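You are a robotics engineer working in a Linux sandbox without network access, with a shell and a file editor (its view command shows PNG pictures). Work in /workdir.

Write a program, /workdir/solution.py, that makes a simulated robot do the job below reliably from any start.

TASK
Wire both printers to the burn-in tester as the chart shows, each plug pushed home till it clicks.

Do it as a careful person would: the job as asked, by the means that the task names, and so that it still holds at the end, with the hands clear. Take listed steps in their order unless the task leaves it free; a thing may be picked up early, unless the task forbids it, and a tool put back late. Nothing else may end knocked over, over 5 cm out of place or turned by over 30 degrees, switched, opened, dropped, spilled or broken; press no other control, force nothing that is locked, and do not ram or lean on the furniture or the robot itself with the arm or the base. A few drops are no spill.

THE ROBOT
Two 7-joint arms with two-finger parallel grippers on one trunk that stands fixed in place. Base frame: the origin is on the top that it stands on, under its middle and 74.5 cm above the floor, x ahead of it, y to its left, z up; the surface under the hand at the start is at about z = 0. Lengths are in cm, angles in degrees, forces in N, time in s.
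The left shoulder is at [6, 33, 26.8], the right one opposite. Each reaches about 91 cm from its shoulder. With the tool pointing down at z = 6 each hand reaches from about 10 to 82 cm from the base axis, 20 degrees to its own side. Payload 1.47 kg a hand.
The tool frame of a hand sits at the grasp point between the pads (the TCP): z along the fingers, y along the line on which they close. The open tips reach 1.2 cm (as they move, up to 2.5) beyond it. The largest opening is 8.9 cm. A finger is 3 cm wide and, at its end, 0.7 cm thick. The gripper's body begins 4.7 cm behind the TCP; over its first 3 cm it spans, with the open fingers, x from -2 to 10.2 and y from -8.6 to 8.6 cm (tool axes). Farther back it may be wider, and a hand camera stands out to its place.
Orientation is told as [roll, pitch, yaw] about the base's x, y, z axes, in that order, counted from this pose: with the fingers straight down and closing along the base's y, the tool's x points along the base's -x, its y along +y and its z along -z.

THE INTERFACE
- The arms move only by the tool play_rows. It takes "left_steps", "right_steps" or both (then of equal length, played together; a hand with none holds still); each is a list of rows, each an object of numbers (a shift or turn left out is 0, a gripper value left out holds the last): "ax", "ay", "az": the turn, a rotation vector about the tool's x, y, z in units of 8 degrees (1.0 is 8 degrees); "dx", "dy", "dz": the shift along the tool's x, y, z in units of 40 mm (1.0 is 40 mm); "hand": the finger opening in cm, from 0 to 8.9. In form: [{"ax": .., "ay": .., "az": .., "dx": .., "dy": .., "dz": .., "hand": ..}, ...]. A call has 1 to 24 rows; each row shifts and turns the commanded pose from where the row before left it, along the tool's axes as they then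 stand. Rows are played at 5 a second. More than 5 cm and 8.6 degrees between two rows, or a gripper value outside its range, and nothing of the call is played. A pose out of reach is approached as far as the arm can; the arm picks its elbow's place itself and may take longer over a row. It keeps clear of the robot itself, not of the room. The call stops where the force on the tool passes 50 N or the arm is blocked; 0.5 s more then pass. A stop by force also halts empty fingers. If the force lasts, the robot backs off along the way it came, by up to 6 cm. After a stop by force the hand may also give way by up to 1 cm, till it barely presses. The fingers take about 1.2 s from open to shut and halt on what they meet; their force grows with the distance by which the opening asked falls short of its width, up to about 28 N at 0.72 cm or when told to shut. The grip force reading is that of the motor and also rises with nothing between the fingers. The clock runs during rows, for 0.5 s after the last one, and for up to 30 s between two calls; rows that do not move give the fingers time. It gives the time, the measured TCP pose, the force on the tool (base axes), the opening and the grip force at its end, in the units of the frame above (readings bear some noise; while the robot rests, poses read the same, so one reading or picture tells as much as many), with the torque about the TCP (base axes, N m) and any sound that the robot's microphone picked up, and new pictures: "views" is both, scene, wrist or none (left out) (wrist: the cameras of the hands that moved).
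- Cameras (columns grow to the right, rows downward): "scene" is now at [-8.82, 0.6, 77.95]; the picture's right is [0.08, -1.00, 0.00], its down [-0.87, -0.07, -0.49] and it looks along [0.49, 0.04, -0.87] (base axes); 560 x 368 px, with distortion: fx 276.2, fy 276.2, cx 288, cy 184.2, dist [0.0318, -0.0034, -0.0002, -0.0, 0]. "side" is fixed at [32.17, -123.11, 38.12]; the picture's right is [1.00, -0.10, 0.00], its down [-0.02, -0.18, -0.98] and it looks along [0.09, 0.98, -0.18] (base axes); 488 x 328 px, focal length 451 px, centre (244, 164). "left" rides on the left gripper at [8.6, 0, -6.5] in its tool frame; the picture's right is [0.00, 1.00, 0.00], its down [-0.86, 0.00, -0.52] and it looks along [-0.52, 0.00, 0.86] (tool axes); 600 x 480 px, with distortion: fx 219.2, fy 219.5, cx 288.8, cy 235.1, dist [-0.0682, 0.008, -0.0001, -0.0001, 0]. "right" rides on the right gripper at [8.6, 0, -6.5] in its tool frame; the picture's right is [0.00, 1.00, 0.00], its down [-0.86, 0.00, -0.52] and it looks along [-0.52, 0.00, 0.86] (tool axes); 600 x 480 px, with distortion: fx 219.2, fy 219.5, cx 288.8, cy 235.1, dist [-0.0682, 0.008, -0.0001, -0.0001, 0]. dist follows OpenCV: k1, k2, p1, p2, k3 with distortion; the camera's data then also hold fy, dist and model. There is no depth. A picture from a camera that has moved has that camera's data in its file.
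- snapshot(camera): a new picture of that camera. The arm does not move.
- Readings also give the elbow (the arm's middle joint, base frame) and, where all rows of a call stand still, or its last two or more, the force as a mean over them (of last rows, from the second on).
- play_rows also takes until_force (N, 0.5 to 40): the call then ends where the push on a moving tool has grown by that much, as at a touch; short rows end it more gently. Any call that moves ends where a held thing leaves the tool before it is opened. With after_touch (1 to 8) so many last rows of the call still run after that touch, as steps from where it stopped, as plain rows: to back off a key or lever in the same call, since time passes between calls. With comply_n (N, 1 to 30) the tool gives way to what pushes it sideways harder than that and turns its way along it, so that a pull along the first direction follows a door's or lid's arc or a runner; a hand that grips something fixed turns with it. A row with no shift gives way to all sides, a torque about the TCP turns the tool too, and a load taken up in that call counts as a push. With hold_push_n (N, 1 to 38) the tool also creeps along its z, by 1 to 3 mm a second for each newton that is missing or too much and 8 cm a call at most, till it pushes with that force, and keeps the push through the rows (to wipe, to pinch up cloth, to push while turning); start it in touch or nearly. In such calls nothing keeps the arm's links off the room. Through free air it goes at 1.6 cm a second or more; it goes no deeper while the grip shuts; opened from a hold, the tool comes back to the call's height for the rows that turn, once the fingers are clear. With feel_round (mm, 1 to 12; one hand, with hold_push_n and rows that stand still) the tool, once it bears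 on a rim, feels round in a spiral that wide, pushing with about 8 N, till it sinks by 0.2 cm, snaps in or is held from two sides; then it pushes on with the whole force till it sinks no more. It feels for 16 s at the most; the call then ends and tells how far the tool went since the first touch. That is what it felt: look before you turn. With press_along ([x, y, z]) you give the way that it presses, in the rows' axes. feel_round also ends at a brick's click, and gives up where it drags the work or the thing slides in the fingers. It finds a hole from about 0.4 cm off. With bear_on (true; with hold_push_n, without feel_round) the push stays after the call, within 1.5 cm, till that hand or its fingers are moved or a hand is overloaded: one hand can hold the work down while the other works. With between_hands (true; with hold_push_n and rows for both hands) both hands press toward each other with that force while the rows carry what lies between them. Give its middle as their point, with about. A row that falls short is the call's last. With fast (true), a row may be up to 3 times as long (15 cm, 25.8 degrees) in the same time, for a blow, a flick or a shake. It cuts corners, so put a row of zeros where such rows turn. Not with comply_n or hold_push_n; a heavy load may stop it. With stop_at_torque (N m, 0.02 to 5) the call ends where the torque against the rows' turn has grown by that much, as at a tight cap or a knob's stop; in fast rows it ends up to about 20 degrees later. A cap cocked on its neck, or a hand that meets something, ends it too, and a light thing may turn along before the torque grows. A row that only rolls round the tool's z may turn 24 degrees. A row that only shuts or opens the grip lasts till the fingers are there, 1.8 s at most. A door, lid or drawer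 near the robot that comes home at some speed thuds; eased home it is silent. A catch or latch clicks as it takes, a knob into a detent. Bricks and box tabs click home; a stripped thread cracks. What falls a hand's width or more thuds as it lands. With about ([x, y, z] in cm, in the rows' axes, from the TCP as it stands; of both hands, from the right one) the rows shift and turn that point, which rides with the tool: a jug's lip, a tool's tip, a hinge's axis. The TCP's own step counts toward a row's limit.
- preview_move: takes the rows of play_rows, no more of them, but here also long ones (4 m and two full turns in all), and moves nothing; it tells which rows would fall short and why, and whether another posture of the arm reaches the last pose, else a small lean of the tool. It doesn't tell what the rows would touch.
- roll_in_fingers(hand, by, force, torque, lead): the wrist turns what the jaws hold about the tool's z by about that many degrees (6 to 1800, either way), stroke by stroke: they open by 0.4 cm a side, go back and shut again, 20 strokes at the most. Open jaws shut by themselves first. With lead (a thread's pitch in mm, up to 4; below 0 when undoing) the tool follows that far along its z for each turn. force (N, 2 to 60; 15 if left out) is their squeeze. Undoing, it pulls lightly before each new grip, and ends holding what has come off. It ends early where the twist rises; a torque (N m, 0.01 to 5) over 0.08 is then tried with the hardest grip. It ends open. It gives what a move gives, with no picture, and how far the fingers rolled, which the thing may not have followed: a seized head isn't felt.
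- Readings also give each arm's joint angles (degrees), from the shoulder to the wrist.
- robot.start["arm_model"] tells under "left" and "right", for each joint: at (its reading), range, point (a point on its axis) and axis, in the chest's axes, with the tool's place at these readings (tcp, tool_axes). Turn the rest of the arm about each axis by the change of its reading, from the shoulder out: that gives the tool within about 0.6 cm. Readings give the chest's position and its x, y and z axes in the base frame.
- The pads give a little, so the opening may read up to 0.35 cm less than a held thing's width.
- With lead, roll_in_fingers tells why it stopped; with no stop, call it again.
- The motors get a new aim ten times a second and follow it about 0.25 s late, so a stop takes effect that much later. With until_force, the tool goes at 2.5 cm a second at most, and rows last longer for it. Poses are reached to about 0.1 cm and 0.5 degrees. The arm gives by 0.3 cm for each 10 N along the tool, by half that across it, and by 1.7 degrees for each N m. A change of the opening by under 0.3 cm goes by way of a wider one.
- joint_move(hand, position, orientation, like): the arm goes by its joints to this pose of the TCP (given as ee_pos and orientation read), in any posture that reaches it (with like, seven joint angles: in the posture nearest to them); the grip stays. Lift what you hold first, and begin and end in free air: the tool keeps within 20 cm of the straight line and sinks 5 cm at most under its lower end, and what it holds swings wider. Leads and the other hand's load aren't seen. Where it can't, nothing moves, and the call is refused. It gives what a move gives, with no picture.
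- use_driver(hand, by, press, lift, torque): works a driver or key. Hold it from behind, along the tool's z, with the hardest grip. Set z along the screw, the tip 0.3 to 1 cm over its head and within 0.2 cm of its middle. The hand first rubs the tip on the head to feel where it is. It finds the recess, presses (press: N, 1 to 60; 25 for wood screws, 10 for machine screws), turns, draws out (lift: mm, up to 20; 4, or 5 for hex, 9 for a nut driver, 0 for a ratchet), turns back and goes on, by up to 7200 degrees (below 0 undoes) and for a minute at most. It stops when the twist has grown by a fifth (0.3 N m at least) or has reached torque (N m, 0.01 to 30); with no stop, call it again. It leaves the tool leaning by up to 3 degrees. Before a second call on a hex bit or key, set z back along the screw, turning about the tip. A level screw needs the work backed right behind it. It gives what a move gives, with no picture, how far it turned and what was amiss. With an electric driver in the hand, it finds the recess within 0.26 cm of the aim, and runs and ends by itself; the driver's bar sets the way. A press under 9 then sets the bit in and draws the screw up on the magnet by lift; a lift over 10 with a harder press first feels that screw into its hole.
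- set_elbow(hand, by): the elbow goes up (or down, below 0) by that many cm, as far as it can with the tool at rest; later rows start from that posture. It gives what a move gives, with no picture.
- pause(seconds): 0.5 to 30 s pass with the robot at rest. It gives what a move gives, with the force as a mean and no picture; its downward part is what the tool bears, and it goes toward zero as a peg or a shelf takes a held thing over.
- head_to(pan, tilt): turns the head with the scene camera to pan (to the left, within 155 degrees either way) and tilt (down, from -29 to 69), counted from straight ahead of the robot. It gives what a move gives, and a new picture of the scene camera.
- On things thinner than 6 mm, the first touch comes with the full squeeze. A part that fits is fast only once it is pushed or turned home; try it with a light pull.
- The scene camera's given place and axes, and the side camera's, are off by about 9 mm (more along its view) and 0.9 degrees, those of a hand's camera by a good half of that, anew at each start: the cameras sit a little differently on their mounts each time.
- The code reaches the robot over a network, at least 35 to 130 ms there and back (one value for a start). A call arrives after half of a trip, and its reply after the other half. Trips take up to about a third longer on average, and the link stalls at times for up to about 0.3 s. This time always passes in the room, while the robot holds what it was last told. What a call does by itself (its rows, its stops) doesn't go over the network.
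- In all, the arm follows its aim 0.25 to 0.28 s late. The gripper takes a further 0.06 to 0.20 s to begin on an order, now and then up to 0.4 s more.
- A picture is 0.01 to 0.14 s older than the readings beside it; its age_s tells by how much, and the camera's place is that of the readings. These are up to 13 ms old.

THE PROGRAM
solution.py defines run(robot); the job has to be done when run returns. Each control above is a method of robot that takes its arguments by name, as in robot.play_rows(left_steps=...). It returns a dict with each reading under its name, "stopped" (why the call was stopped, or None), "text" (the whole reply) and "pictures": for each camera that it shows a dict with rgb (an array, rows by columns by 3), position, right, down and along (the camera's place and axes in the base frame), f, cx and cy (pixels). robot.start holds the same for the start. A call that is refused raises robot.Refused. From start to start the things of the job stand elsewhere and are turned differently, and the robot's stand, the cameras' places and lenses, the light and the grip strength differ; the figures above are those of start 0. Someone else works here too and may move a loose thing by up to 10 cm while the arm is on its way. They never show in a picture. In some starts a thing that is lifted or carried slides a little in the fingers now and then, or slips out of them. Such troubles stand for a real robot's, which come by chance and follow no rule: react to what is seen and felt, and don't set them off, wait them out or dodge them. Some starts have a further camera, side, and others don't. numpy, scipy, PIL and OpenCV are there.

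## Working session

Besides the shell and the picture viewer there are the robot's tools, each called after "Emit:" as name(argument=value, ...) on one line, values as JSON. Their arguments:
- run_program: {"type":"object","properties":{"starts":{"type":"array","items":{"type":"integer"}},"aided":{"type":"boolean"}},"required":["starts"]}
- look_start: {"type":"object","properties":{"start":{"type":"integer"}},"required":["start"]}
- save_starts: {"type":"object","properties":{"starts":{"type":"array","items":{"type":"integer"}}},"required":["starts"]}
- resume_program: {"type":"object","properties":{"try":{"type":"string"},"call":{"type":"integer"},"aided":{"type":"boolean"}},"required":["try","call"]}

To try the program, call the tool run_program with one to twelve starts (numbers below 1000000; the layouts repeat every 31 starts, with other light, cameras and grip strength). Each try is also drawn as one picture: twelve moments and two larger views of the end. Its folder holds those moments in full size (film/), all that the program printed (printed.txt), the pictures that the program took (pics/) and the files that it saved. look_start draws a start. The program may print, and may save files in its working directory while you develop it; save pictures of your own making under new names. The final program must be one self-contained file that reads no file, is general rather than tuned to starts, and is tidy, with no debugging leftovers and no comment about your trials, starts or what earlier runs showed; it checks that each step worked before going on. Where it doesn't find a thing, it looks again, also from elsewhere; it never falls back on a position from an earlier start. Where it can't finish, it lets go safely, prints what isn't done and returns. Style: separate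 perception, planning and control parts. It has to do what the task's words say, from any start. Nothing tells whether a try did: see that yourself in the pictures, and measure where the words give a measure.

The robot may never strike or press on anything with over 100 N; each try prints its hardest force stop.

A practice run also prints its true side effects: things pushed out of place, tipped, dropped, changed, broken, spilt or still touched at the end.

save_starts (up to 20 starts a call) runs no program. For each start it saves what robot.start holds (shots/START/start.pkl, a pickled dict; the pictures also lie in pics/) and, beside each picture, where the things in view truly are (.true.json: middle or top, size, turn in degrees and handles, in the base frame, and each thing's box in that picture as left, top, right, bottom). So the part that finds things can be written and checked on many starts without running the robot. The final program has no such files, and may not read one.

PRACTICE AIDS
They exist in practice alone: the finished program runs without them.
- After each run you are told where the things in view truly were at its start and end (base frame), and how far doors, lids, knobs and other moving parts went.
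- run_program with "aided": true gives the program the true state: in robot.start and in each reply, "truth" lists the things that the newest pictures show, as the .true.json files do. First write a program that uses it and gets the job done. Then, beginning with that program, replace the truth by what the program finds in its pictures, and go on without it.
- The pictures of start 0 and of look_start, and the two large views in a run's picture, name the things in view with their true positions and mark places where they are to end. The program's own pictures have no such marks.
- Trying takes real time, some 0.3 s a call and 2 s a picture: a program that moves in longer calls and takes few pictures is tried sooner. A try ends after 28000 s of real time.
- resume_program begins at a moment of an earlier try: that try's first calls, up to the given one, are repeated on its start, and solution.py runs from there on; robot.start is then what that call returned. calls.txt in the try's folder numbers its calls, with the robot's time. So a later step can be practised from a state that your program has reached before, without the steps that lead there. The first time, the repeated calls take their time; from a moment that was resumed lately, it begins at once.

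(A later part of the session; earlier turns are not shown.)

View /workdir/v/a.png

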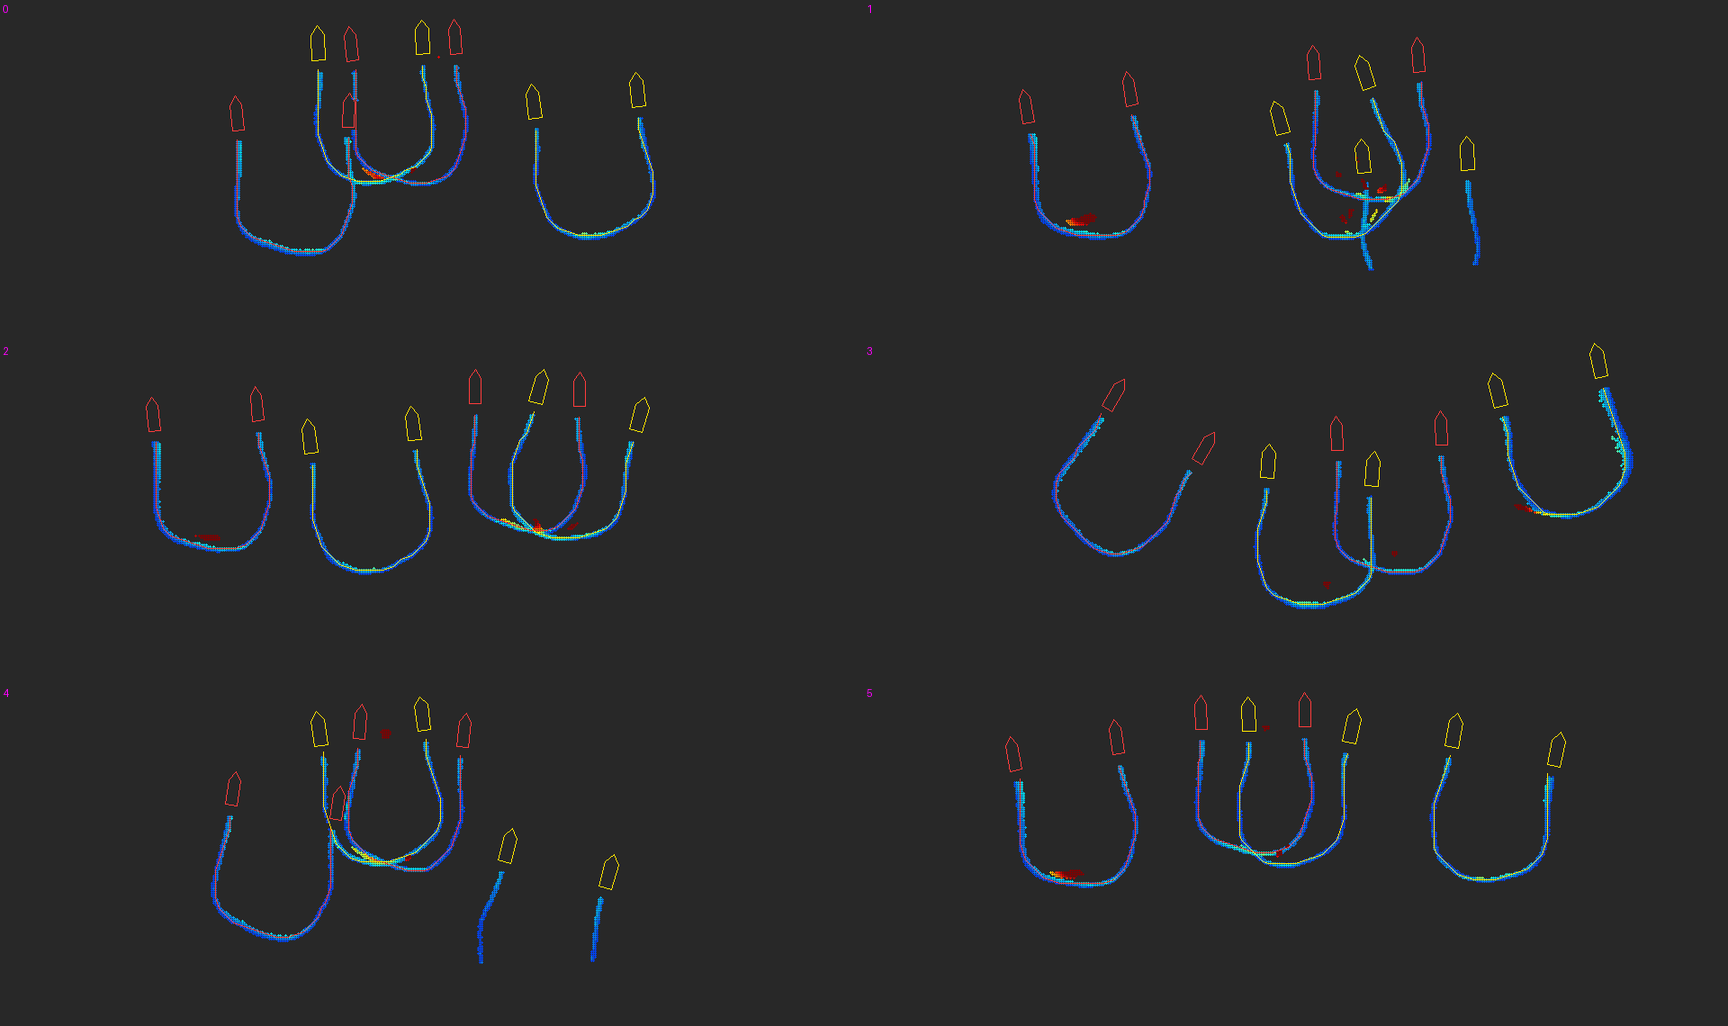

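```bash
cd /workdir; ls; cat src/a_head.py src/b_station.py
```

```text
base.py
dbg.py
exp1.py
exp2.py
last.sh
m1.py
m2.py
m3.py
m4.py
mk.sh
mont.py
pics
runs
shots
sol.py
solution.py
src
start0
t1.py
t2.py
v
"""Wire two receipt printers to a burn-in tester as the chart behind it shows.

Perception finds the sockets, reads the chart and models the leads from the
hand cameras.  Planning picks the next plug so that no loose plug gets buried
under a hanging lead.  Control picks each plug up and pushes it home.
Lengths are in cm, angles in degrees, forces in N, all in the base frame.
"""
import itertools
from dataclasses import dataclass, field

import cv2
import numpy as np
from scipy import ndimage, sparse
from scipy.optimize import least_squares, linear_sum_assignment
from scipy.sparse.csgraph import dijkstra
from scipy.spatial import cKDTree
from scipy.spatial.transform import Rotation

# ----------------------------------------------------------------------------
# The things of the job and the robot
# ----------------------------------------------------------------------------

POWER, DATA = "power", "data"
KINDS = (POWER, DATA)

BODY_LENGTH = 2.8                            # moulded body of a plug
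BODY_HEIGHT = 1.3
BODY_WIDTH = {POWER: 1.3, DATA: 1.5}
PIN_LENGTH = {POWER: 1.0, DATA: 1.25}        # metal part ahead of the body
BOOT_LENGTH = 1.0                            # strain relief behind the body
CABLE_LENGTH = 30.0
CABLE_RADIUS = 0.2

SOCKET_HEIGHT = 4.2
SOCKET_SIZE = {POWER: (0.66, 0.66), DATA: (1.3, 0.9)}
CHANNEL_GAP, PRINTER_GAP = 3.2, 4.8          # from a power socket to its data socket
DEVICE_HEIGHT = 12.0

FINGER_REACH = 2.52                          # tips beyond the TCP, nearly shut
FINGER_WIDTH = 3.0
PAD_THICKNESS = 0.7
WIDE_OPEN = 8.9
SHOULDERS = {"left": np.array([6.0, 33.0]), "right": np.array([6.0, -33.0])}
LINK_ROWS = 330                              # from this picture row on, the links may show

UP = np.array([0.0, 0.0, 1.0])
TOOL_DOWN = np.diag([-1.0, 1.0, -1.0])


class Trouble(Exception):
    """A step did not work."""


def turn(roll=0.0, pitch=0.0, yaw=0.0):
    """Rotation about the base's x, y and z axes, in that order."""
    return Rotation.from_euler("xyz", [roll, pitch, yaw], degrees=True).as_matrix()


def tool_axes(roll=0.0, pitch=0.0, yaw=0.0):
    """The tool's axes (as columns) at an orientation as the robot tells it."""
    return turn(roll, pitch, yaw) @ TOOL_DOWN


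def heading(vector):
    return float(np.degrees(np.arctan2(vector[1], vector[0])))


def unit(vector):
    return vector / max(np.linalg.norm(vector), 1e-9)


def distance(a, b):
    return float(np.linalg.norm(np.subtract(a, b)))


@dataclass
class Pose:
    """A place and three axes (the columns of `axes`)."""
    place: np.ndarray
    axes: np.ndarray

    def to_base(self, points):
        return self.place + np.asarray(points, float) @ self.axes.T

    def to_local(self, points):
        return (np.asarray(points, float) - self.place) @ self.axes

    def times(self, other):
        return Pose(self.to_base(other.place), self.axes @ other.axes)

    def inverse(self):
        return Pose(-self.place @ self.axes, self.axes.T)

    def shifted(self, vector):
        return Pose(self.place + vector, self.axes)

    def nudged(self, change):
        """Shifted and turned (rotation vector, radians) along its own axes."""
        return self.times(Pose(np.asarray(change[:3], float),
                               Rotation.from_rotvec(change[3:]).as_matrix()))

    @property
    def ahead(self):
        return self.axes[:, 0]

    @property
    def left(self):
        return self.axes[:, 1]


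# ----------------------------------------------------------------------------
# Perception: cameras
# ----------------------------------------------------------------------------

class View:
    """A picture with its camera; `mount` corrects the camera's given pose."""

    def __init__(self, picture, mount=np.zeros(6)):
        self.picture = picture
        self.rgb = np.asarray(picture["rgb"], np.float32)
        u, _, vt = np.linalg.svd(np.array([picture["right"], picture["down"], picture["along"]]).T)
        self.given = Pose(np.array(picture["position"], float), u @ vt)
        self.pose = self.given.nudged(mount)
        self.focal = np.array([picture["f"], picture.get("fy", picture["f"])])
        self.centre = np.array([picture["cx"], picture["cy"]])
        self.lens = np.asarray(picture.get("dist", np.zeros(5)), float)
        red, green, blue = np.moveaxis(self.rgb, 2, 0)
        self.light = self.rgb.min(axis=2)
        redness = (red - green) / (red + green + 20)
        yellowness = (green - blue) / (green + blue + 20)
        cover = np.clip((np.maximum(redness, yellowness) - 0.05) / 0.26, 0, 1)
        is_yellow = yellowness > redness
        self.colour = {POWER: cover * ~is_yellow, DATA: cover * is_yellow}
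        self.clear = np.ones(self.light.shape, np.uint8)

    def mask_gripper(self, tool, opening):
        """Mark the pixels that the gripper's links and fingers may hide."""
        self.clear[LINK_ROWS:] = 0
        for side in (-1, 1):
            corners = itertools.product((-1.7, 1.7), side * (opening / 2 + np.array([-0.2, 1.7])), (-3.0, 2.7))
            outline = cv2.convexHull(self.project(tool.to_base(list(corners))).astype(np.int32))
            cv2.fillConvexPoly(self.clear, outline, 0)

    def project(self, points, pose=None):
        """Pixels of base-frame points; those out of sight land far outside."""
        local = (pose or self.pose).to_local(points)
        depth = np.maximum(local[..., 2], 1e-3)
        x, y = local[..., 0] / depth, local[..., 1] / depth
        r2 = x * x + y * y
        k1, k2, p1, p2, k3 = self.lens
        bent = np.minimum(r2, 4.0)
        gain = 1 + bent * (k1 + bent * (k2 + bent * k3))
        u = x * gain + 2 * p1 * x * y + p2 * (r2 + 2 * x * x)
        v = y * gain + p1 * (r2 + 2 * y * y) + 2 * p2 * x * y
        pixels = np.stack([u, v], axis=-1) * self.focal + self.centre
        return np.where(r2[..., None] < 6.0, pixels, -1e4)

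    def sample(self, image, points, outside=0.0):
        """Values of an image of this view at a 2-D array of base-frame points."""
        pixels = self.project(points).astype(np.float32)
        return cv2.remap(image, pixels[..., 0], pixels[..., 1], cv2.INTER_LINEAR,
                         borderMode=cv2.BORDER_CONSTANT, borderValue=outside)


def upright_grid(pose, half_width, low, high, step):
    """Points of a pose's y-z plane, laid out as a picture seen from the front."""
    y, z = np.meshgrid(np.arange(half_width, -half_width, -step), np.arange(high, low, -step))
    return pose.to_base(np.stack([np.zeros_like(y), y, z], axis=-1))


# ----------------------------------------------------------------------------
# Perception: sockets, labels and chart
# ----------------------------------------------------------------------------

def socket_score(view, points, kind, left):
    """How much each point looks like the dark middle of a socket on a light panel."""
    if kind == POWER:
        inner = [(0, 0)]
        angles = np.arange(8) * np.pi / 4
        outer = list(zip(0.6 * np.cos(angles), 0.7 * np.sin(angles)))
    else:
        inner = [(-0.42, 0), (0, 0), (0.42, 0)]
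        outer = [(y, z) for y in (-1.0, -0.35, 0.35, 1.0) for z in (-0.8, 0.8)] + [(-1, 0), (1, 0)]

    def light(offsets):
        return [view.sample(view.light, points + y * left + z * UP) for y, z in offsets]

    ring = light(outer)
    return (np.min(ring, axis=0) - np.max(light(inner), axis=0)) / (np.mean(ring, axis=0) + 10)


def find_socket_pairs(view):
    """Rough places [power, data] of the socket pairs in a row, from left to right."""
    near = view.pose.place
    x, y = np.meshgrid(np.arange(8, 45, 0.15), np.arange(-45, 45, 0.12))
    points = np.stack([near[0] + x, near[1] + y, np.full_like(x, SOCKET_HEIGHT)], axis=-1)
    peaks = {}
    for kind in KINDS:
        score = socket_score(view, points, kind, np.array([0.0, 1.0, 0.0]))
        is_peak = (score == ndimage.maximum_filter(score, 15)) & (score > 0.16)
        peaks[kind] = list(zip(points[is_peak], score[is_peak]))
    pairs = []
    for data, data_score in peaks[DATA]:
        mates = [(score, power) for power, score in peaks[POWER]
                 if power[1] > data[1] and abs(heading(power - data) - 90) < 35
                 and min(abs(distance(power, data) / gap - 1) for gap in (CHANNEL_GAP, PRINTER_GAP)) < 0.13]
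        if mates:
            score, power = max(mates, key=lambda mate: mate[0])
            pairs.append((data_score + score, np.array([power, data])))
    best, best_score = [], 0.0
    for (_, a), (_, b) in itertools.combinations(pairs, 2):
        across = np.cross(unit(a.mean(axis=0) - b.mean(axis=0)), UP)
        row = [(score, pair) for score, pair in pairs if np.abs((pair - a[1]) @ across).max() < 0.8]
        if sum(score for score, _ in row) > best_score:
            best, best_score = [pair for _, pair in row], sum(score for score, _ in row)
    return sorted(best, key=lambda pair: -pair[0, 1])


def is_channel(pair):
    return distance(*pair) < (CHANNEL_GAP + PRINTER_GAP) / 2


def front_frame(pairs):
    """Frame on the table under the middle of the tester's front; x points into it."""
    points = np.reshape(pairs, (-1, 3))
    left = np.linalg.svd(points[:, :2] - points[:, :2].mean(axis=0))[2][0]
    middle = np.mean([pair for pair in pairs if is_channel(pair)], axis=(0, 1))
    return Pose(middle * [1, 1, 0], turn(yaw=heading(left * np.sign(left[1])) - 90))


def socket_pixel(view, place, kind, axes):
    """The exact pixel of the middle of a socket expected at `place`, or None."""
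    step = 0.04
    points = upright_grid(Pose(place, axes), 1.3, -1.0, 1.0, step)
    light = view.sample(view.light, points)
    bright, dark = np.percentile(light, 70), np.percentile(light, 2)
    if light.min() <= 0 and dark <= 0 or dark > 0.7 * bright:
        return None
    count, labels, stats, _ = cv2.connectedComponentsWithStats((light < (bright + dark) / 2).astype(np.uint8))
    for label in range(1, count):
        x, y, width, height, _ = stats[label]
        inside = x > 2 and y > 2 and x + width < light.shape[1] - 2 and y + height < light.shape[0] - 2
        if inside and np.abs(np.array([width, height]) * step - SOCKET_SIZE[kind]).max() < 0.22:
            weight = np.clip(1.5 - 2 * (light - dark) / (bright - dark), 0, 1)
            weight *= ndimage.binary_dilation(labels == label, iterations=3)
            return view.project(np.tensordot(weight, points, 2) / weight.sum())
    return None


def sight_sockets(view, pairs, reach):
    """Pixels of the sockets, sought within `reach` of their expected places."""
    axes = front_frame(pairs).axes
    shifts = upright_grid(Pose(np.zeros(3), axes), reach, -reach, reach, 0.1)
    scores = {(i, j): np.maximum(socket_score(view, shifts + pair[j], kind, axes[:, 1]), 0)
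              for i, pair in enumerate(pairs) for j, kind in enumerate(KINDS)}
    agreed = sum(ndimage.maximum_filter(score, 7) for score in scores.values())
    near_best = ndimage.binary_dilation(agreed >= 0.95 * agreed.max(), iterations=5)
    sights = {}
    for (i, j), score in scores.items():
        best = np.unravel_index(np.argmax(score * near_best), score.shape)
        if score[best] > 0.15 and near_best[best]:
            pixel = socket_pixel(view, pairs[i][j] + shifts[best], KINDS[j], axes)
            if pixel is not None:
                sights[i, j] = pixel
    return sights


@dataclass
class Calibration:
    mount: np.ndarray        # correction of the hand camera's pose
    pairs: np.ndarray        # socket places as this arm measures them
    error: float             # typical misfit in pixels
    fewest: int              # number of sights of the least seen socket


def calibrate(pictures, pairs):
    """Fit the camera's mount and the sockets' places to pictures from many sides."""
    mount, pairs = np.zeros(6), np.array(pairs)
    for reach in (2.2, 0.8, 0.5):
        views = [View(picture, mount) for picture in pictures]
        sights = [(view, sight_sockets(view, pairs, reach)) for view in views]
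        sights = [(view, tuple(np.array(list(seen)).T), np.array(list(seen.values())))
                  for view, seen in sights if seen]
        if len(sights) < 4:
            raise Trouble("the sockets are not seen from enough sides")

        def misfits(values):
            places = values[6:].reshape(pairs.shape)
            return np.concatenate([view.project(places[which], view.given.nudged(values[:6])) - pixels
                                   for view, which, pixels in sights])

        def cost(values):
            return np.concatenate([misfits(values).ravel(), 0.1 * values[:3], 8 * values[3:6],
                                   0.03 * (values[6:] - pairs.ravel())])

        values = least_squares(cost, np.r_[mount, pairs.ravel()], loss="soft_l1", f_scale=0.3).x
        errors = np.linalg.norm(misfits(values), axis=1)
        mount, pairs = values[:6], values[6:].reshape(pairs.shape)
    counts = np.zeros(pairs.shape[:2], int)
    which = np.concatenate([which for _, which, _ in sights], axis=1)
    np.add.at(counts, tuple(which[:, errors < 1.0]), 1)
    return Calibration(mount, pairs, float(np.median(errors)), int(counts.min()))


def glyph_shape(ink, mask):
    """The ink within the box of a mask, scaled to a fixed size and to unit contrast."""
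    x, y, width, height = cv2.boundingRect(mask.astype(np.uint8))
    shape = cv2.resize(ink[y:y + height, x:x + width].astype(np.float32), (20, 24), interpolation=cv2.INTER_AREA)
    shape = cv2.GaussianBlur(shape, (0, 0), 1.0)
    return unit((shape - shape.mean()).ravel())


def read_letter(grey):
    """The big dark letter in a light patch, or None if it is unclear."""
    models = {letter: cv2.putText(np.zeros((120, 120), np.uint8), letter, (20, 100),
                                  cv2.FONT_HERSHEY_SIMPLEX, 3, 255, 12) for letter in "ABC"}
    bright, dark = np.percentile(grey, 80), np.percentile(grey, 3)
    rows, columns = grey.shape
    for level in (0.5, 0.4, 0.3, 0.6):
        _, labels, stats, _ = cv2.connectedComponentsWithStats((grey < dark + level * (bright - dark)).astype(np.uint8))
        whole = [label for label, (x, y, width, height, _) in enumerate(stats)
                 if label and x > 0 and y > 0 and x + width < columns and y + height < rows
                 and height > 0.35 * rows and 0.7 < width / height < 1.25]
        if whole:
            shape = glyph_shape(bright - grey, labels == max(whole, key=lambda label: stats[label, 4]))
            likeness = {letter: float(shape @ glyph_shape(model, model > 127)) for letter, model in models.items()}
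            second, best = sorted(likeness, key=likeness.get)[-2:]
            if likeness[best] > 0.6 and likeness[best] > likeness[second] + 0.15:
                return best
    return None


def read_name(view, pair, axes):
    """A channel's letter or a printer's colour, from what stands above its sockets."""
    middle = Pose(pair.mean(axis=0), axes)
    grey = view.rgb.mean(axis=2)
    if is_channel(pair):
        return read_letter(view.sample(grey, upright_grid(middle, 2.4, 1.2, 4.8, 0.06)))
    panel = np.median(view.sample(grey, upright_grid(middle, 4.0, 0.7, 1.4, 0.1)))
    housing = np.median(view.sample(grey, upright_grid(middle, 4.0, 2.1, 3.3, 0.1)))
    return "black" if 0 < housing < 0.8 * panel else "white" if housing > 1.15 * panel > 0 else None


def read_names(views, pairs):
    """The name of each socket pair, by the vote of several views."""
    axes = front_frame(pairs).axes
    names = []
    for pair in pairs:
        votes = [read_name(view, pair, axes) for view in views
                 if len(sight_sockets(view, pairs, 0.3).keys() & {(len(names), 0), (len(names), 1)}) == 2]
        votes = [vote for vote in votes if vote]
        names.append(max(set(votes), key=votes.count) if votes else None)
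    return names


def read_chart(view, front):
    """{printer's colour: channel}.  A row is a printer's box, a red line and a channel's box."""
    step = 0.1
    points = upright_grid(front.shifted(23 * front.ahead), 40, 13, 55, step)
    rgb = view.sample(view.rgb, points)
    grey = rgb.mean(axis=2)
    redness = (rgb[..., 0] - rgb[..., 1]) / (rgb[..., 0] + rgb[..., 1] + 20)
    redness -= ndimage.median_filter(redness, size=(25, 1))
    lines = cv2.morphologyEx((redness > 0.07).astype(np.uint8), cv2.MORPH_OPEN, np.ones((1, 30), np.uint8))
    wiring = {}
    for x, y, length, thickness, _ in cv2.connectedComponentsWithStats(lines)[2][1:]:
        if length * step < 8 or thickness > length / 5:
            continue

        def patch(left, right, top, bottom):
            level = y + thickness / 2
            return grey[max(int(level + top * length), 0):int(level + bottom * length),
                        max(int(x + left * length), 0):int(x + right * length)]

        printer, channel = patch(-0.55, -0.07, -0.08, 0.3), patch(1.04, 1.54, -0.1, 0.42)
        if printer.size and channel.size:
            is_dark = np.median(printer) < 0.6 * np.median(patch(0.05, 0.95, 0.05, 0.2))
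            wiring["black" if is_dark else "white"] = read_letter(channel)
    complete = len(wiring) == 2 and None not in wiring.values() and len(set(wiring.values())) == 2
    return wiring if complete else None


def mat_left_edge(view):
    """How far to the left the blue mat is seen to reach: the wall is no nearer."""
    x, y = np.meshgrid(np.arange(20, 65, 0.5), np.arange(20, 90, 0.5))
    red, _, blue = np.moveaxis(view.sample(view.rgb, np.stack([x, y, np.zeros_like(x)], axis=-1)), 2, 0)
    blueness = (blue - red) / (blue + red + 20)
    is_mat = blueness > 0.7 * np.percentile(blueness, 90)
    reached = y[ndimage.binary_opening(is_mat, iterations=3)]
    return float(reached.max()) if reached.size else 0.0
```

```bash
cd /workdir; cat src/c_leads.py src/e_control.py; cat exp2.py; cat dbg.py t1.py t2.py mk.sh last.sh
```

```text
# ----------------------------------------------------------------------------
# Perception: plugs and cables
# ----------------------------------------------------------------------------

CELL = 0.2
GRID_X, GRID_Y = np.arange(-40, -0.1, CELL), np.arange(-56, 56, CELL)
GRID_Z = np.arange(0.2, 7.0, 0.3)
EDGE_RADIUS = 0.12


@dataclass
class Plug:
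    """A plug; its pose sits in the middle of its body, with x toward the pin."""
    kind: str
    pose: Pose
    socket: tuple = None                             # (name, kind) once it is in one
    mate: "Plug" = field(default=None, repr=False)   # the other end of its lead
    cable: np.ndarray = field(default=None, repr=False)

    @property
    def tail(self):
        return self.pose.to_base([-BODY_LENGTH / 2 - BOOT_LENGTH, 0, 0])

    def points(self):
        """Points all over the body and the pin."""
        half = BODY_WIDTH[self.kind] / 2
        body = itertools.product(np.linspace(-1.4, 1.4, 11), np.linspace(-half, half, 5), (-0.6, 0, 0.6))
        pin = itertools.product(1.4 + np.linspace(0, PIN_LENGTH[self.kind], 5), np.array([-0.6, 0, 0.6]) * half, [0])
        return self.pose.to_base(list(body) + list(pin))


def outline_distance(pixels, corners):
    """Distance of pixels from the convex outline of some corners; below 0 inside."""
    hull = corners[cv2.convexHull(corners.astype(np.float32), returnPoints=False)[:, 0]]
    edges = np.roll(hull, -1, axis=0) - hull
    normals = np.stack([edges[:, 1], -edges[:, 0]], axis=1) / (np.linalg.norm(edges, axis=1)[:, None] + 1e-9)
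    return (pixels @ normals.T - (hull * normals).sum(axis=1)).max(axis=1)


def plug_distance(view, pixels, kind, pose):
    """Distance of pixels from the outline of a plug's coloured parts; below 0 inside."""
    half = np.array([BODY_LENGTH, BODY_WIDTH[kind], BODY_HEIGHT]) / 2 - EDGE_RADIUS
    body = view.project(pose.to_base(half * list(itertools.product((-1, 1), repeat=3))))
    ring = np.array([[0, np.cos(a), np.sin(a)] for a in np.arange(8) * np.pi / 4])
    boot = np.r_[0.36 * ring - [BODY_LENGTH / 2, 0, 0], 0.29 * ring - [BODY_LENGTH / 2 + BOOT_LENGTH, 0, 0]]
    rounding = EDGE_RADIUS * view.focal[0] / view.pose.to_local(pose.place)[2]
    return np.minimum(outline_distance(pixels, body) - rounding,
                      outline_distance(pixels, view.project(pose.to_base(boot))))


def plug_window(view, kind, pose, margin):
    """Usable pixels near a plug's outline, and how much of its colour each shows."""
    corners = view.project(pose.to_base(list(itertools.product((-2.6, 1.6), (-0.9, 0.9), (-0.8, 0.8)))))
    if corners.min() < -100:
        return np.zeros((0, 2)), np.zeros(0)
    margin *= view.focal[0] / view.pose.to_local(pose.place)[2]
    low = np.maximum(corners.min(axis=0) - margin, 0).astype(int)
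    high = np.minimum(corners.max(axis=0) + margin, view.clear.shape[::-1]).astype(int)
    u, v = (grid.ravel() for grid in np.meshgrid(np.arange(low[0], high[0]), np.arange(low[1], high[1])))
    pixels = np.stack([u, v], axis=1).astype(float)
    other = view.colour[DATA if kind == POWER else POWER]
    usable = (view.clear[v, u] > 0) & (other[v, u] < 0.3) & (plug_distance(view, pixels, kind, pose) < margin)
    return pixels[usable], view.colour[kind][v[usable], u[usable]]


def fit_plug(views, kind, pose, margin=0.6):
    """The pose that best explains a plug's outline in several views, and the worst
    share of that outline which some view does not show in the plug's colour."""
    windows = [(view, *plug_window(view, kind, pose, margin)) for view in views]
    windows = [window for window in windows if len(window[1]) > 100]
    if not windows:
        return pose, 1.0

    def cost(change, blur):
        moved = pose.nudged(change)
        misfits = [(np.clip(0.5 - plug_distance(view, pixels, kind, moved) / blur, 0, 1) - seen)
                   for view, pixels, seen in windows]
        lying = [3 * (moved.place[2] - BODY_HEIGHT / 2), 8 * moved.axes[2, 0], 20 * moved.axes[2, 1]]
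        return np.concatenate(misfits + [lying])

    change = np.zeros(6)
    for blur in (5.0, 2.0):
        change = least_squares(cost, change, args=(blur,), x_scale=[1, 1, 1, .5, .5, .5], max_nfev=12,
                               jac=lambda x, b: np.stack([(cost(x + d, b) - cost(x - d, b)) / 0.02
                                                          for d in 0.01 * np.eye(6)], axis=1)).x
    pose = pose.nudged(change)
    insides = [seen[plug_distance(view, pixels, kind, pose) < -0.7] for view, pixels, seen in windows]
    return pose, max((float(np.mean(inside < 0.5)) for inside in insides if len(inside) > 20), default=1.0)


def carve(views, front):
    """For each kind of lead, the cells of the grid that every view shows as coloured."""
    cells = np.stack(np.meshgrid(GRID_X, GRID_Y, GRID_Z, indexing="ij"), axis=-1).astype(np.float32)
    points = front.to_base(cells.reshape(-1, 3)).astype(np.float32)
    alive = np.arange(len(points))
    sights, yellow = np.zeros(len(points), np.int8), np.zeros(len(points), np.float32)
    for view in views:
        u, v = np.rint(view.project(points[alive])).astype(int).T
        seen = (u >= 0) & (v >= 0) & (u < view.clear.shape[1]) & (v < view.clear.shape[0])
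        seen[seen] = view.clear[v[seen], u[seen]] > 0
        power, data = (view.colour[kind][v[seen], u[seen]] for kind in KINDS)
        sights[alive[seen]] += 1
        yellow[alive[seen]] += np.sign(data - power)
        alive = np.delete(alive, np.flatnonzero(seen)[power + data < 0.22])
    alive = alive[sights[alive] >= 2]
    solids = {kind: np.zeros(cells.shape[:3], bool) for kind in KINDS}
    solids[POWER].flat[alive[yellow[alive] <= 0]] = True
    solids[DATA].flat[alive[yellow[alive] >= 0]] = True
    return solids


def grid_points(solid, front):
    i, j, k = np.nonzero(solid)
    return front.to_base(np.stack([GRID_X[i], GRID_Y[j], GRID_Z[k]], axis=1))


def plug_guesses(solid, front):
    """Rough poses of plugs, best first: a thick body with a boot at one end only."""
    thick = ndimage.binary_opening(solid, np.ones((3, 3, 3)))
    body, anything = thick.any(axis=2).astype(np.float32), solid.any(axis=2).astype(np.float32)
    x, y = np.meshgrid(*[np.arange(-16, 17) * CELL] * 2, indexing="ij")
    yaws, scores = np.arange(0, 360, 7.5), []
    for yaw in np.radians(yaws):
        along, across = x * np.cos(yaw) + y * np.sin(yaw), np.abs(y * np.cos(yaw) - x * np.sin(yaw))

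        def mean_of(image, zone):
            return cv2.filter2D(image, -1, (zone / zone.sum()).astype(np.float32), borderType=cv2.BORDER_CONSTANT)

        scores.append(mean_of(body, (np.abs(along) < 1.3) & (across < 0.62))
                      - 0.5 * mean_of(body, (np.abs(along) < 2.6) & (across > 0.9) & (across < 1.3))
                      + 0.3 * mean_of(anything, (along < -1.7) & (along > -3.0) & (across < 0.25))
                      - 0.3 * mean_of(anything, (along > 1.8) & (along < 2.8) & (across < 0.6)))
    best, best_yaw = np.max(scores, axis=0), yaws[np.argmax(scores, axis=0)]
    guesses = []
    for i, j in sorted(zip(*np.nonzero((best == ndimage.maximum_filter(best, 7)) & (best > 0.6))),
                       key=lambda cell: -best[cell]):
        heights = GRID_Z[thick[i, j]] if thick[i, j].any() else [0.0]
        place = [GRID_X[i], GRID_Y[j], max(np.min(heights) + 0.3, BODY_HEIGHT / 2)]
        guesses.append(front.times(Pose(np.array(place), turn(yaw=best_yaw[i, j]))))
    return guesses


def find_plugs(views, solid, front, kind, seated):
    """The loose plugs of one kind, beside those that are seated in sockets."""
    plugs = list(seated)
    for guess in plug_guesses(solid, front)[:10]:
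        if len(plugs) == 4:
            break
        if all(distance(guess.place, plug.pose.place) > 1.2 for plug in plugs):
            pose, missing = fit_plug(views, kind, guess)
            apart = all(distance(pose.place, plug.pose.place) > 1.2 for plug in plugs)
            if missing < 0.2 and apart and not any(overlaps(pose, plug.pose) for plug in plugs):
                plugs.append(Plug(kind, pose))
    return plugs[len(seated):]


def overlaps(pose, other):
    return bool((np.abs(other.to_local(pose.place)) < [3.0, 1.0, 1.2]).all())


def trace_cables(own, other, front, plugs):
    """{(a, b): (cost, path)}: the smoothest way along the colour from plug a to plug b."""
    steps = np.array([(3, 0), (3, 1), (2, 2), (1, 3), (0, 3), (-1, 3), (-2, 2), (-3, 1)])
    steps = np.r_[steps, -steps]
    toll = np.where(own, 0.0, np.where(other, 0.7, 5.0))
    for plug in plugs:
        cells = grid_cells(plug.points(), front)
        toll[tuple(cells.T)] = 3.0
    cells = np.argwhere(ndimage.binary_dilation(own, iterations=8))
    number = np.full(own.shape, -1)
    number[tuple(cells.T)] = np.arange(len(cells))
    sources, targets, costs = [], [], []
    for k, step in enumerate(steps):
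        ends = np.clip(cells + step, 0, np.array(own.shape) - 1)
        valid = number[tuple(ends.T)] >= 0
        cost = CELL * np.hypot(*step) * (0.1 + (toll[tuple(ends.T)] + toll[tuple(((cells + ends) // 2).T)]) / 2)
        for bend in (-1, 0, 1):
            sources.append(np.flatnonzero(valid) * 16 + (k + bend) % 16)
            targets.append(number[tuple(ends[valid].T)] * 16 + k)
            costs.append(cost[valid] + 0.25 * abs(bend))
    graph = sparse.csr_matrix((np.concatenate(costs), (np.concatenate(sources), np.concatenate(targets))),
                              shape=(16 * len(cells),) * 2)

    def nodes(plug, way):
        near = np.flatnonzero(np.linalg.norm(cells - grid_cells(plug.tail, front), axis=1) < 2.1)
        aligned = np.flatnonzero(steps @ (way * plug.pose.ahead @ front.axes)[:2] > 2.5)
        return (near[:, None] * 16 + aligned).ravel()

    found = {}
    for a, plug in enumerate(plugs[:-1]):
        if not len(nodes(plug, -1)):
            continue
        total, before, _ = dijkstra(graph, indices=nodes(plug, -1), min_only=True, return_predecessors=True)
        for b in range(a + 1, len(plugs)):
            ends = nodes(plugs[b], 1)
            if len(ends) and np.isfinite(total[ends].min()):
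                chain = [ends[np.argmin(total[ends])]]
                while before[chain[-1]] >= 0:
                    chain.append(before[chain[-1]])
                i, j = cells[np.array(chain[::-1]) // 16].T
                path = front.to_base(np.stack([GRID_X[i], GRID_Y[j], np.full(len(i), CABLE_RADIUS)], axis=1))
                length = np.linalg.norm(np.diff(path, axis=0), axis=1).sum()
                found[a, b] = (total[chain[0]] + 1.5 * max(abs(length - CABLE_LENGTH + 1) - 1.5, 0), path)
    return found


def grid_cells(points, front):
    cells = np.rint((front.to_local(points)[..., :2] - [GRID_X[0], GRID_Y[0]]) / CELL).astype(int)
    return np.clip(cells, 0, [len(GRID_X) - 1, len(GRID_Y) - 1])


def join_plugs(plugs, traces):
    """Pair four plugs into two leads; tells by how much that pairing beats the next best."""
    def cost(pairing):
        return sum(min(traces[ends][0], 40.0) if ends in traces else 40.0 for ends in pairing)

    best, second, _ = sorted([((0, 1), (2, 3)), ((0, 2), (1, 3)), ((0, 3), (1, 2))], key=cost)
    for a, b in best:
        plugs[a].mate, plugs[b].mate = plugs[b], plugs[a]
        if (a, b) in traces:
            plugs[a].cable, plugs[b].cable = traces[a, b][1], traces[a, b][1][::-1]
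    return cost(second) - cost(best)


@dataclass
class Bench:
    """What lies and hangs in front of the devices."""
    views: list
    plugs: list
    cables: np.ndarray       # points of all cables
    complete: bool           # all plugs were found and paired beyond doubt

    @property
    def loose(self):
        return [plug for plug in self.plugs if plug.socket is None]


def model_bench(views, front, seated):
    solids = carve(views, front)
    plugs, complete = [], True
    for kind, other in (KINDS, KINDS[::-1]):
        ends = [plug for plug in seated if plug.kind == kind]
        ends += find_plugs(views, solids[kind], front, kind, ends)
        plugs += ends
        if len(ends) < 4:
            complete = False
        else:
            traces = trace_cables(solids[kind].any(axis=2), solids[other].any(axis=2), front, ends)
            complete &= join_plugs(ends, traces) > 4.0
    cables = grid_points(solids[POWER] | solids[DATA], front)
    return Bench(views, plugs, cables[~hidden_by_plugs(views, cables, plugs)], complete)


def hidden_by_plugs(views, points, plugs):
    """Which carved points owe their colour to a plug in all views that show them."""
    hidden = np.zeros(len(points), bool)
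    for plug in plugs:
        near = np.flatnonzero(np.linalg.norm(points - plug.pose.place, axis=1) < 5)
        on_plug = np.zeros(len(near), int)
        off_plug = np.zeros(len(near), int)
        for view in views:
            pixels = view.project(points[near])
            seen = view.sample(view.clear, points[None, near])[0] > 0 if len(near) else np.zeros(0, bool)
            if seen.any():
                covered = plug_distance(view, pixels, plug.kind, plug.pose) < 2.0
                on_plug += seen & covered
                off_plug += seen & ~covered
        hidden[near[(on_plug > 0) & (off_plug <= 1)]] = True
    return hidden


# ----------------------------------------------------------------------------
# Control: the arms
# ----------------------------------------------------------------------------

STILL = {"dx": 0.0}
WORK_POSTURE = [55, -20, -15, 120, -8, 80, -140]


def rows_through(start, poses, stride, swing=7.0):
    """Rows that lead the tool in straight lines from `start` through some poses."""
    rows = []
    for goal in poses:
        rotation = Rotation.from_matrix(start.axes.T @ goal.axes).as_rotvec(degrees=True)
        count = int(max(distance(goal.place, start.place) / stride, np.linalg.norm(rotation) / swing)) + 1
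        each_turn = Rotation.from_rotvec(rotation / count, degrees=True).as_matrix()
        axes = start.axes
        for _ in range(count):
            shift = (goal.place - start.place) @ axes / count
            values = np.r_[shift / 4, rotation / count / 8]
            rows.append(dict(zip(("dx", "dy", "dz", "ax", "ay", "az"), map(float, values))))
            axes = axes @ each_turn
        start = goal
    return rows


class Arm:
    """One arm with its gripper and camera.  `readings` is shared by both arms."""

    def __init__(self, robot, hand, readings):
        self.robot, self.hand, self.readings = robot, hand, readings
        self.calibration = None
        self.heard = ""

    def reading(self, name):
        return np.array(self.readings[f"{self.hand}_{name}"], float)

    @property
    def pose(self):
        return Pose(self.reading("ee_pos"), tool_axes(*self.reading("orientation")))

    @property
    def width(self):
        return float(self.reading("gripper_width"))

    @property
    def force(self):
        steady = f"{self.hand}_mean force" in self.readings
        return self.reading("mean force" if steady else "contact_force")

    def note(self, reply):
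        self.readings.clear()
        self.readings.update(reply)
        self.heard += str(reply.get("heard") or "")

    def play(self, rows, **options):
        """Play rows; tells whether they all ran."""
        for first in range(0, len(rows), 24):
            self.note(self.robot.play_rows(**{f"{self.hand}_steps": rows[first:first + 24]}, **options))
            if self.readings["stopped"]:
                return False
        return True

    def move(self, *poses, stride=4.0, opening=None, **options):
        rows = rows_through(self.pose, poses, stride) + [STILL, STILL]
        if opening is not None:
            rows[0] = {**rows[0], "hand": float(opening)}
        return self.play(rows, **options)

    def go(self, *poses, **options):
        """Move through free air, and make sure of having got there."""
        if not self.move(*poses, **options) or distance(self.pose.place, poses[-1].place) > 1.5:
            raise Trouble(f"the {self.hand} arm was held up: {self.readings['stopped']}")

    def settle(self, pose, within=0.07):
        """Correct what friction in the joints leaves of the way to a pose."""
        for _ in range(4):
            if distance(self.pose.place, pose.place) < within:
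                return
            self.move(pose)

    def set_fingers(self, opening):
        self.play([{"hand": float(opening)}])

    def reaches(self, *poses):
        rows = rows_through(self.pose, poses, stride=400.0, swing=400.0)
        return "every row is in reach" in self.robot.preview_move(**{f"{self.hand}_steps": rows})["text"]

    def picture(self):
        return self.robot.snapshot(camera=self.hand)["pictures"][self.hand]

    def look(self):
        view = View(self.picture(), self.calibration.mount)
        view.mask_gripper(self.pose, self.width)
        return view

    def take_work_posture(self):
        """Bring the wrist to the side of its range on which it can follow the leads."""
        if self.reading("joint angles")[6] > 0:
            place = self.pose.place + [0, 0, 4]
            self.note(self.robot.joint_move(hand=self.hand, position=place.tolist(),
                                            orientation=[0, 0, 0], like=WORK_POSTURE))


import pickle
CALIBRATION_VIEWS = [(-14,0,18,0,-30,0),(-10,-9,10,0,-15,30),(-8,-19,9,0,-28,0),(-9,0,10,25,-20,0),(-9,0,10,-25,-20,0),
   (-10,9,10,0,-15,-30),(-8,19,9,0,-28,0),(-10,0,10,0,15,0),(-7,0,12,0,-45,0)]
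SURVEY=[(-8,21,21,0,5,0),(-13,7,21,0,-3,0),(-6,-7,21,0,9,0),(-12,-21,21,0,0,0)]
def run(robot):
    rd=dict(robot.start); L=Arm(robot,'left',rd); R=Arm(robot,'right',rd)
    D={}
    print('wall',mat_left_edge(View(robot.start['pictures']['scene'])))
    R.take_work_posture(); 
    L.go(Pose(np.array([46,max(L.pose.place[1],18),26.]),tool_axes()))
    R.go(Pose(np.array([27,-4,20.]),tool_axes(0,-30,0)))
    D['first']=R.picture()
    pairs=find_socket_pairs(View(D['first']))
    front=front_frame(pairs)
    L.go(Pose(np.array([50,front.place[1]+40,18.]),tool_axes()))
    el=rd['left_elbow']
    D['cal']=[]
    for v in CALIBRATION_VIEWS:
        p=front.times(Pose(np.array(v[:3],float),tool_axes(*v[3:])))
        if not R.reaches(p): print('skip',v); continue
        R.go(p); D['cal'].append(R.picture())
    D['survey']=[]
    for v in SURVEY:
        p=front.times(Pose(np.array(v[:3],float),tool_axes(*v[3:])))
        if not R.reaches(p): print('skip',v); continue
        R.go(p); D['survey'].append(R.picture())
    R.go(Pose(np.array([46,front.place[1]-42,18.]),tool_axes(0,0,-20)))
    D['chart']=robot.head_to(pan=heading(front.place+[30,0,0]),tilt=45)['pictures']['scene']
    print(len(pairs),front.place,el)
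    pickle.dump(D,open('D.pkl','wb'))
from sol import *
import json,glob
from mont import mont
np.set_printoptions(precision=2,suppress=True,linewidth=200)
def truth_plugs(s):
    th={}
    for f in glob.glob(f'shots/{s%31}/pics/*.true.json'):
        for t in json.load(open(f))['things']:
            if 'plug' in t['name']: th[tuple(t['centre'])]=t
    return list(th.values())
def draw(b,front,sc=10):
    im=np.full((38*sc,96*sc,3),40,np.uint8)
    def px(p):
        l=front.to_local(p); return np.stack([(48-l[...,1])*sc,(1-l[...,0])*sc],-1).astype(np.int32)
    c=b.cables[np.argsort(b.cables[:,2])]
    for p,z in zip(px(c),c[:,2]):
        cv2.circle(im,tuple(map(int,p)),1,tuple(map(int,cv2.applyColorMap(np.uint8([[min(255,40+z*45)]]),cv2.COLORMAP_JET)[0,0,::-1])),-1)
    for p in b.plugs:
        col=(255,60,60) if p.kind==POWER else (255,230,0)
        if p.cable is not None: cv2.polylines(im,[px(p.cable)],False,col,1)
        w=BODY_WIDTH[p.kind]/2
        cv2.polylines(im,[px(p.pose.to_base([[-1.4,-w,0],[1.4,-w,0],[2.4,0,0],[1.4,w,0],[-1.4,w,0]]))],True,col,2 if p.socket else 1)
    return im
from sol import *
import pickle,glob,time
from mont import mont
np.set_printoptions(precision=2,suppress=True,linewidth=200)
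ims=[];ch=[]
for d in sorted(glob.glob('runs/009*')):
    D=pickle.load(open(d+'/D.pkl','rb'))
    t=time.time();pairs=find_socket_pairs(View(D['first']));t1=time.time()
    c=calibrate([D['first']]+D['cal'],pairs);t2=time.time()
    f=front_frame(c.pairs)
    names=read_names([View(p,c.mount) for p in D['cal']],c.pairs)
    print(d,'%.1f %.1f %.1f'%(t1-t,t2-t1,time.time()-t2),c.mount[:3],np.degrees(c.mount[3:]),'err %.2f'%c.error,c.fewest,f.place,'%.2f'%heading(f.ahead),names,read_chart(View(D['chart']),f))
    print('   ',(c.pairs-f.place).reshape(-1,3).T.round(2).tolist())
    D['c']=c;pickle.dump(D,open(d+'/D.pkl','wb'))
    v=View(D['chart']);ch.append(v.sample(v.rgb,upright_grid(f.shifted(23*f.ahead),30,13,50,.1)).astype(np.uint8))
    if d.endswith(('t15','t24')): ims+=[p['rgb'] for p in D['survey']]
mont(ch,3,'v/a.png',scale=.7); mont(ims,4,'v/b.png',crop=(0,0,600,300),scale=.8)
from dbg import *
import pickle,time
ims=[]
for d in sorted(glob.glob('runs/009*')):
    D=pickle.load(open(d+'/D.pkl','rb')); c=D['c']; f=front_frame(c.pairs)
    vs=[View(p,c.mount) for p in D['survey']]
    for v in vs: v.clear[262:]=0
    t=time.time(); b=model_bench(vs,f,[]); 
    print(d,'%.1f'%(time.time()-t),b.complete,len(b.plugs),read_chart(View(D['chart']),f))
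    T=truth_plugs(int(d.split('start')[1]))
    out=[]
    for p in b.plugs:
        t=min(T,key=lambda t:distance(t['centre'],p.pose.place))
        e=p.pose.to_local(np.array(t['centre'])*[1,1,0]+[0,0,.65])
        L=np.linalg.norm(np.diff(p.cable,axis=0),axis=1).sum() if p.cable is not None else 0
        out.append('%s %.2f %.2f %.2f y%.0f p%.0f L%.0f'%(p.kind[0],*e,heading(p.pose.ahead)-t['yaw']-90,np.degrees(p.pose.axes[2,0]),L))
    print('  ',' | '.join(out))
    ims.append(draw(b,f))
mont(ims,2,'v/a.png',scale=.9)
cd /workdir; cat src/*.py > sol.py
d=$(ls -d /workdir/runs/* | tail -1); echo $d; cat $d/printed.txt
```

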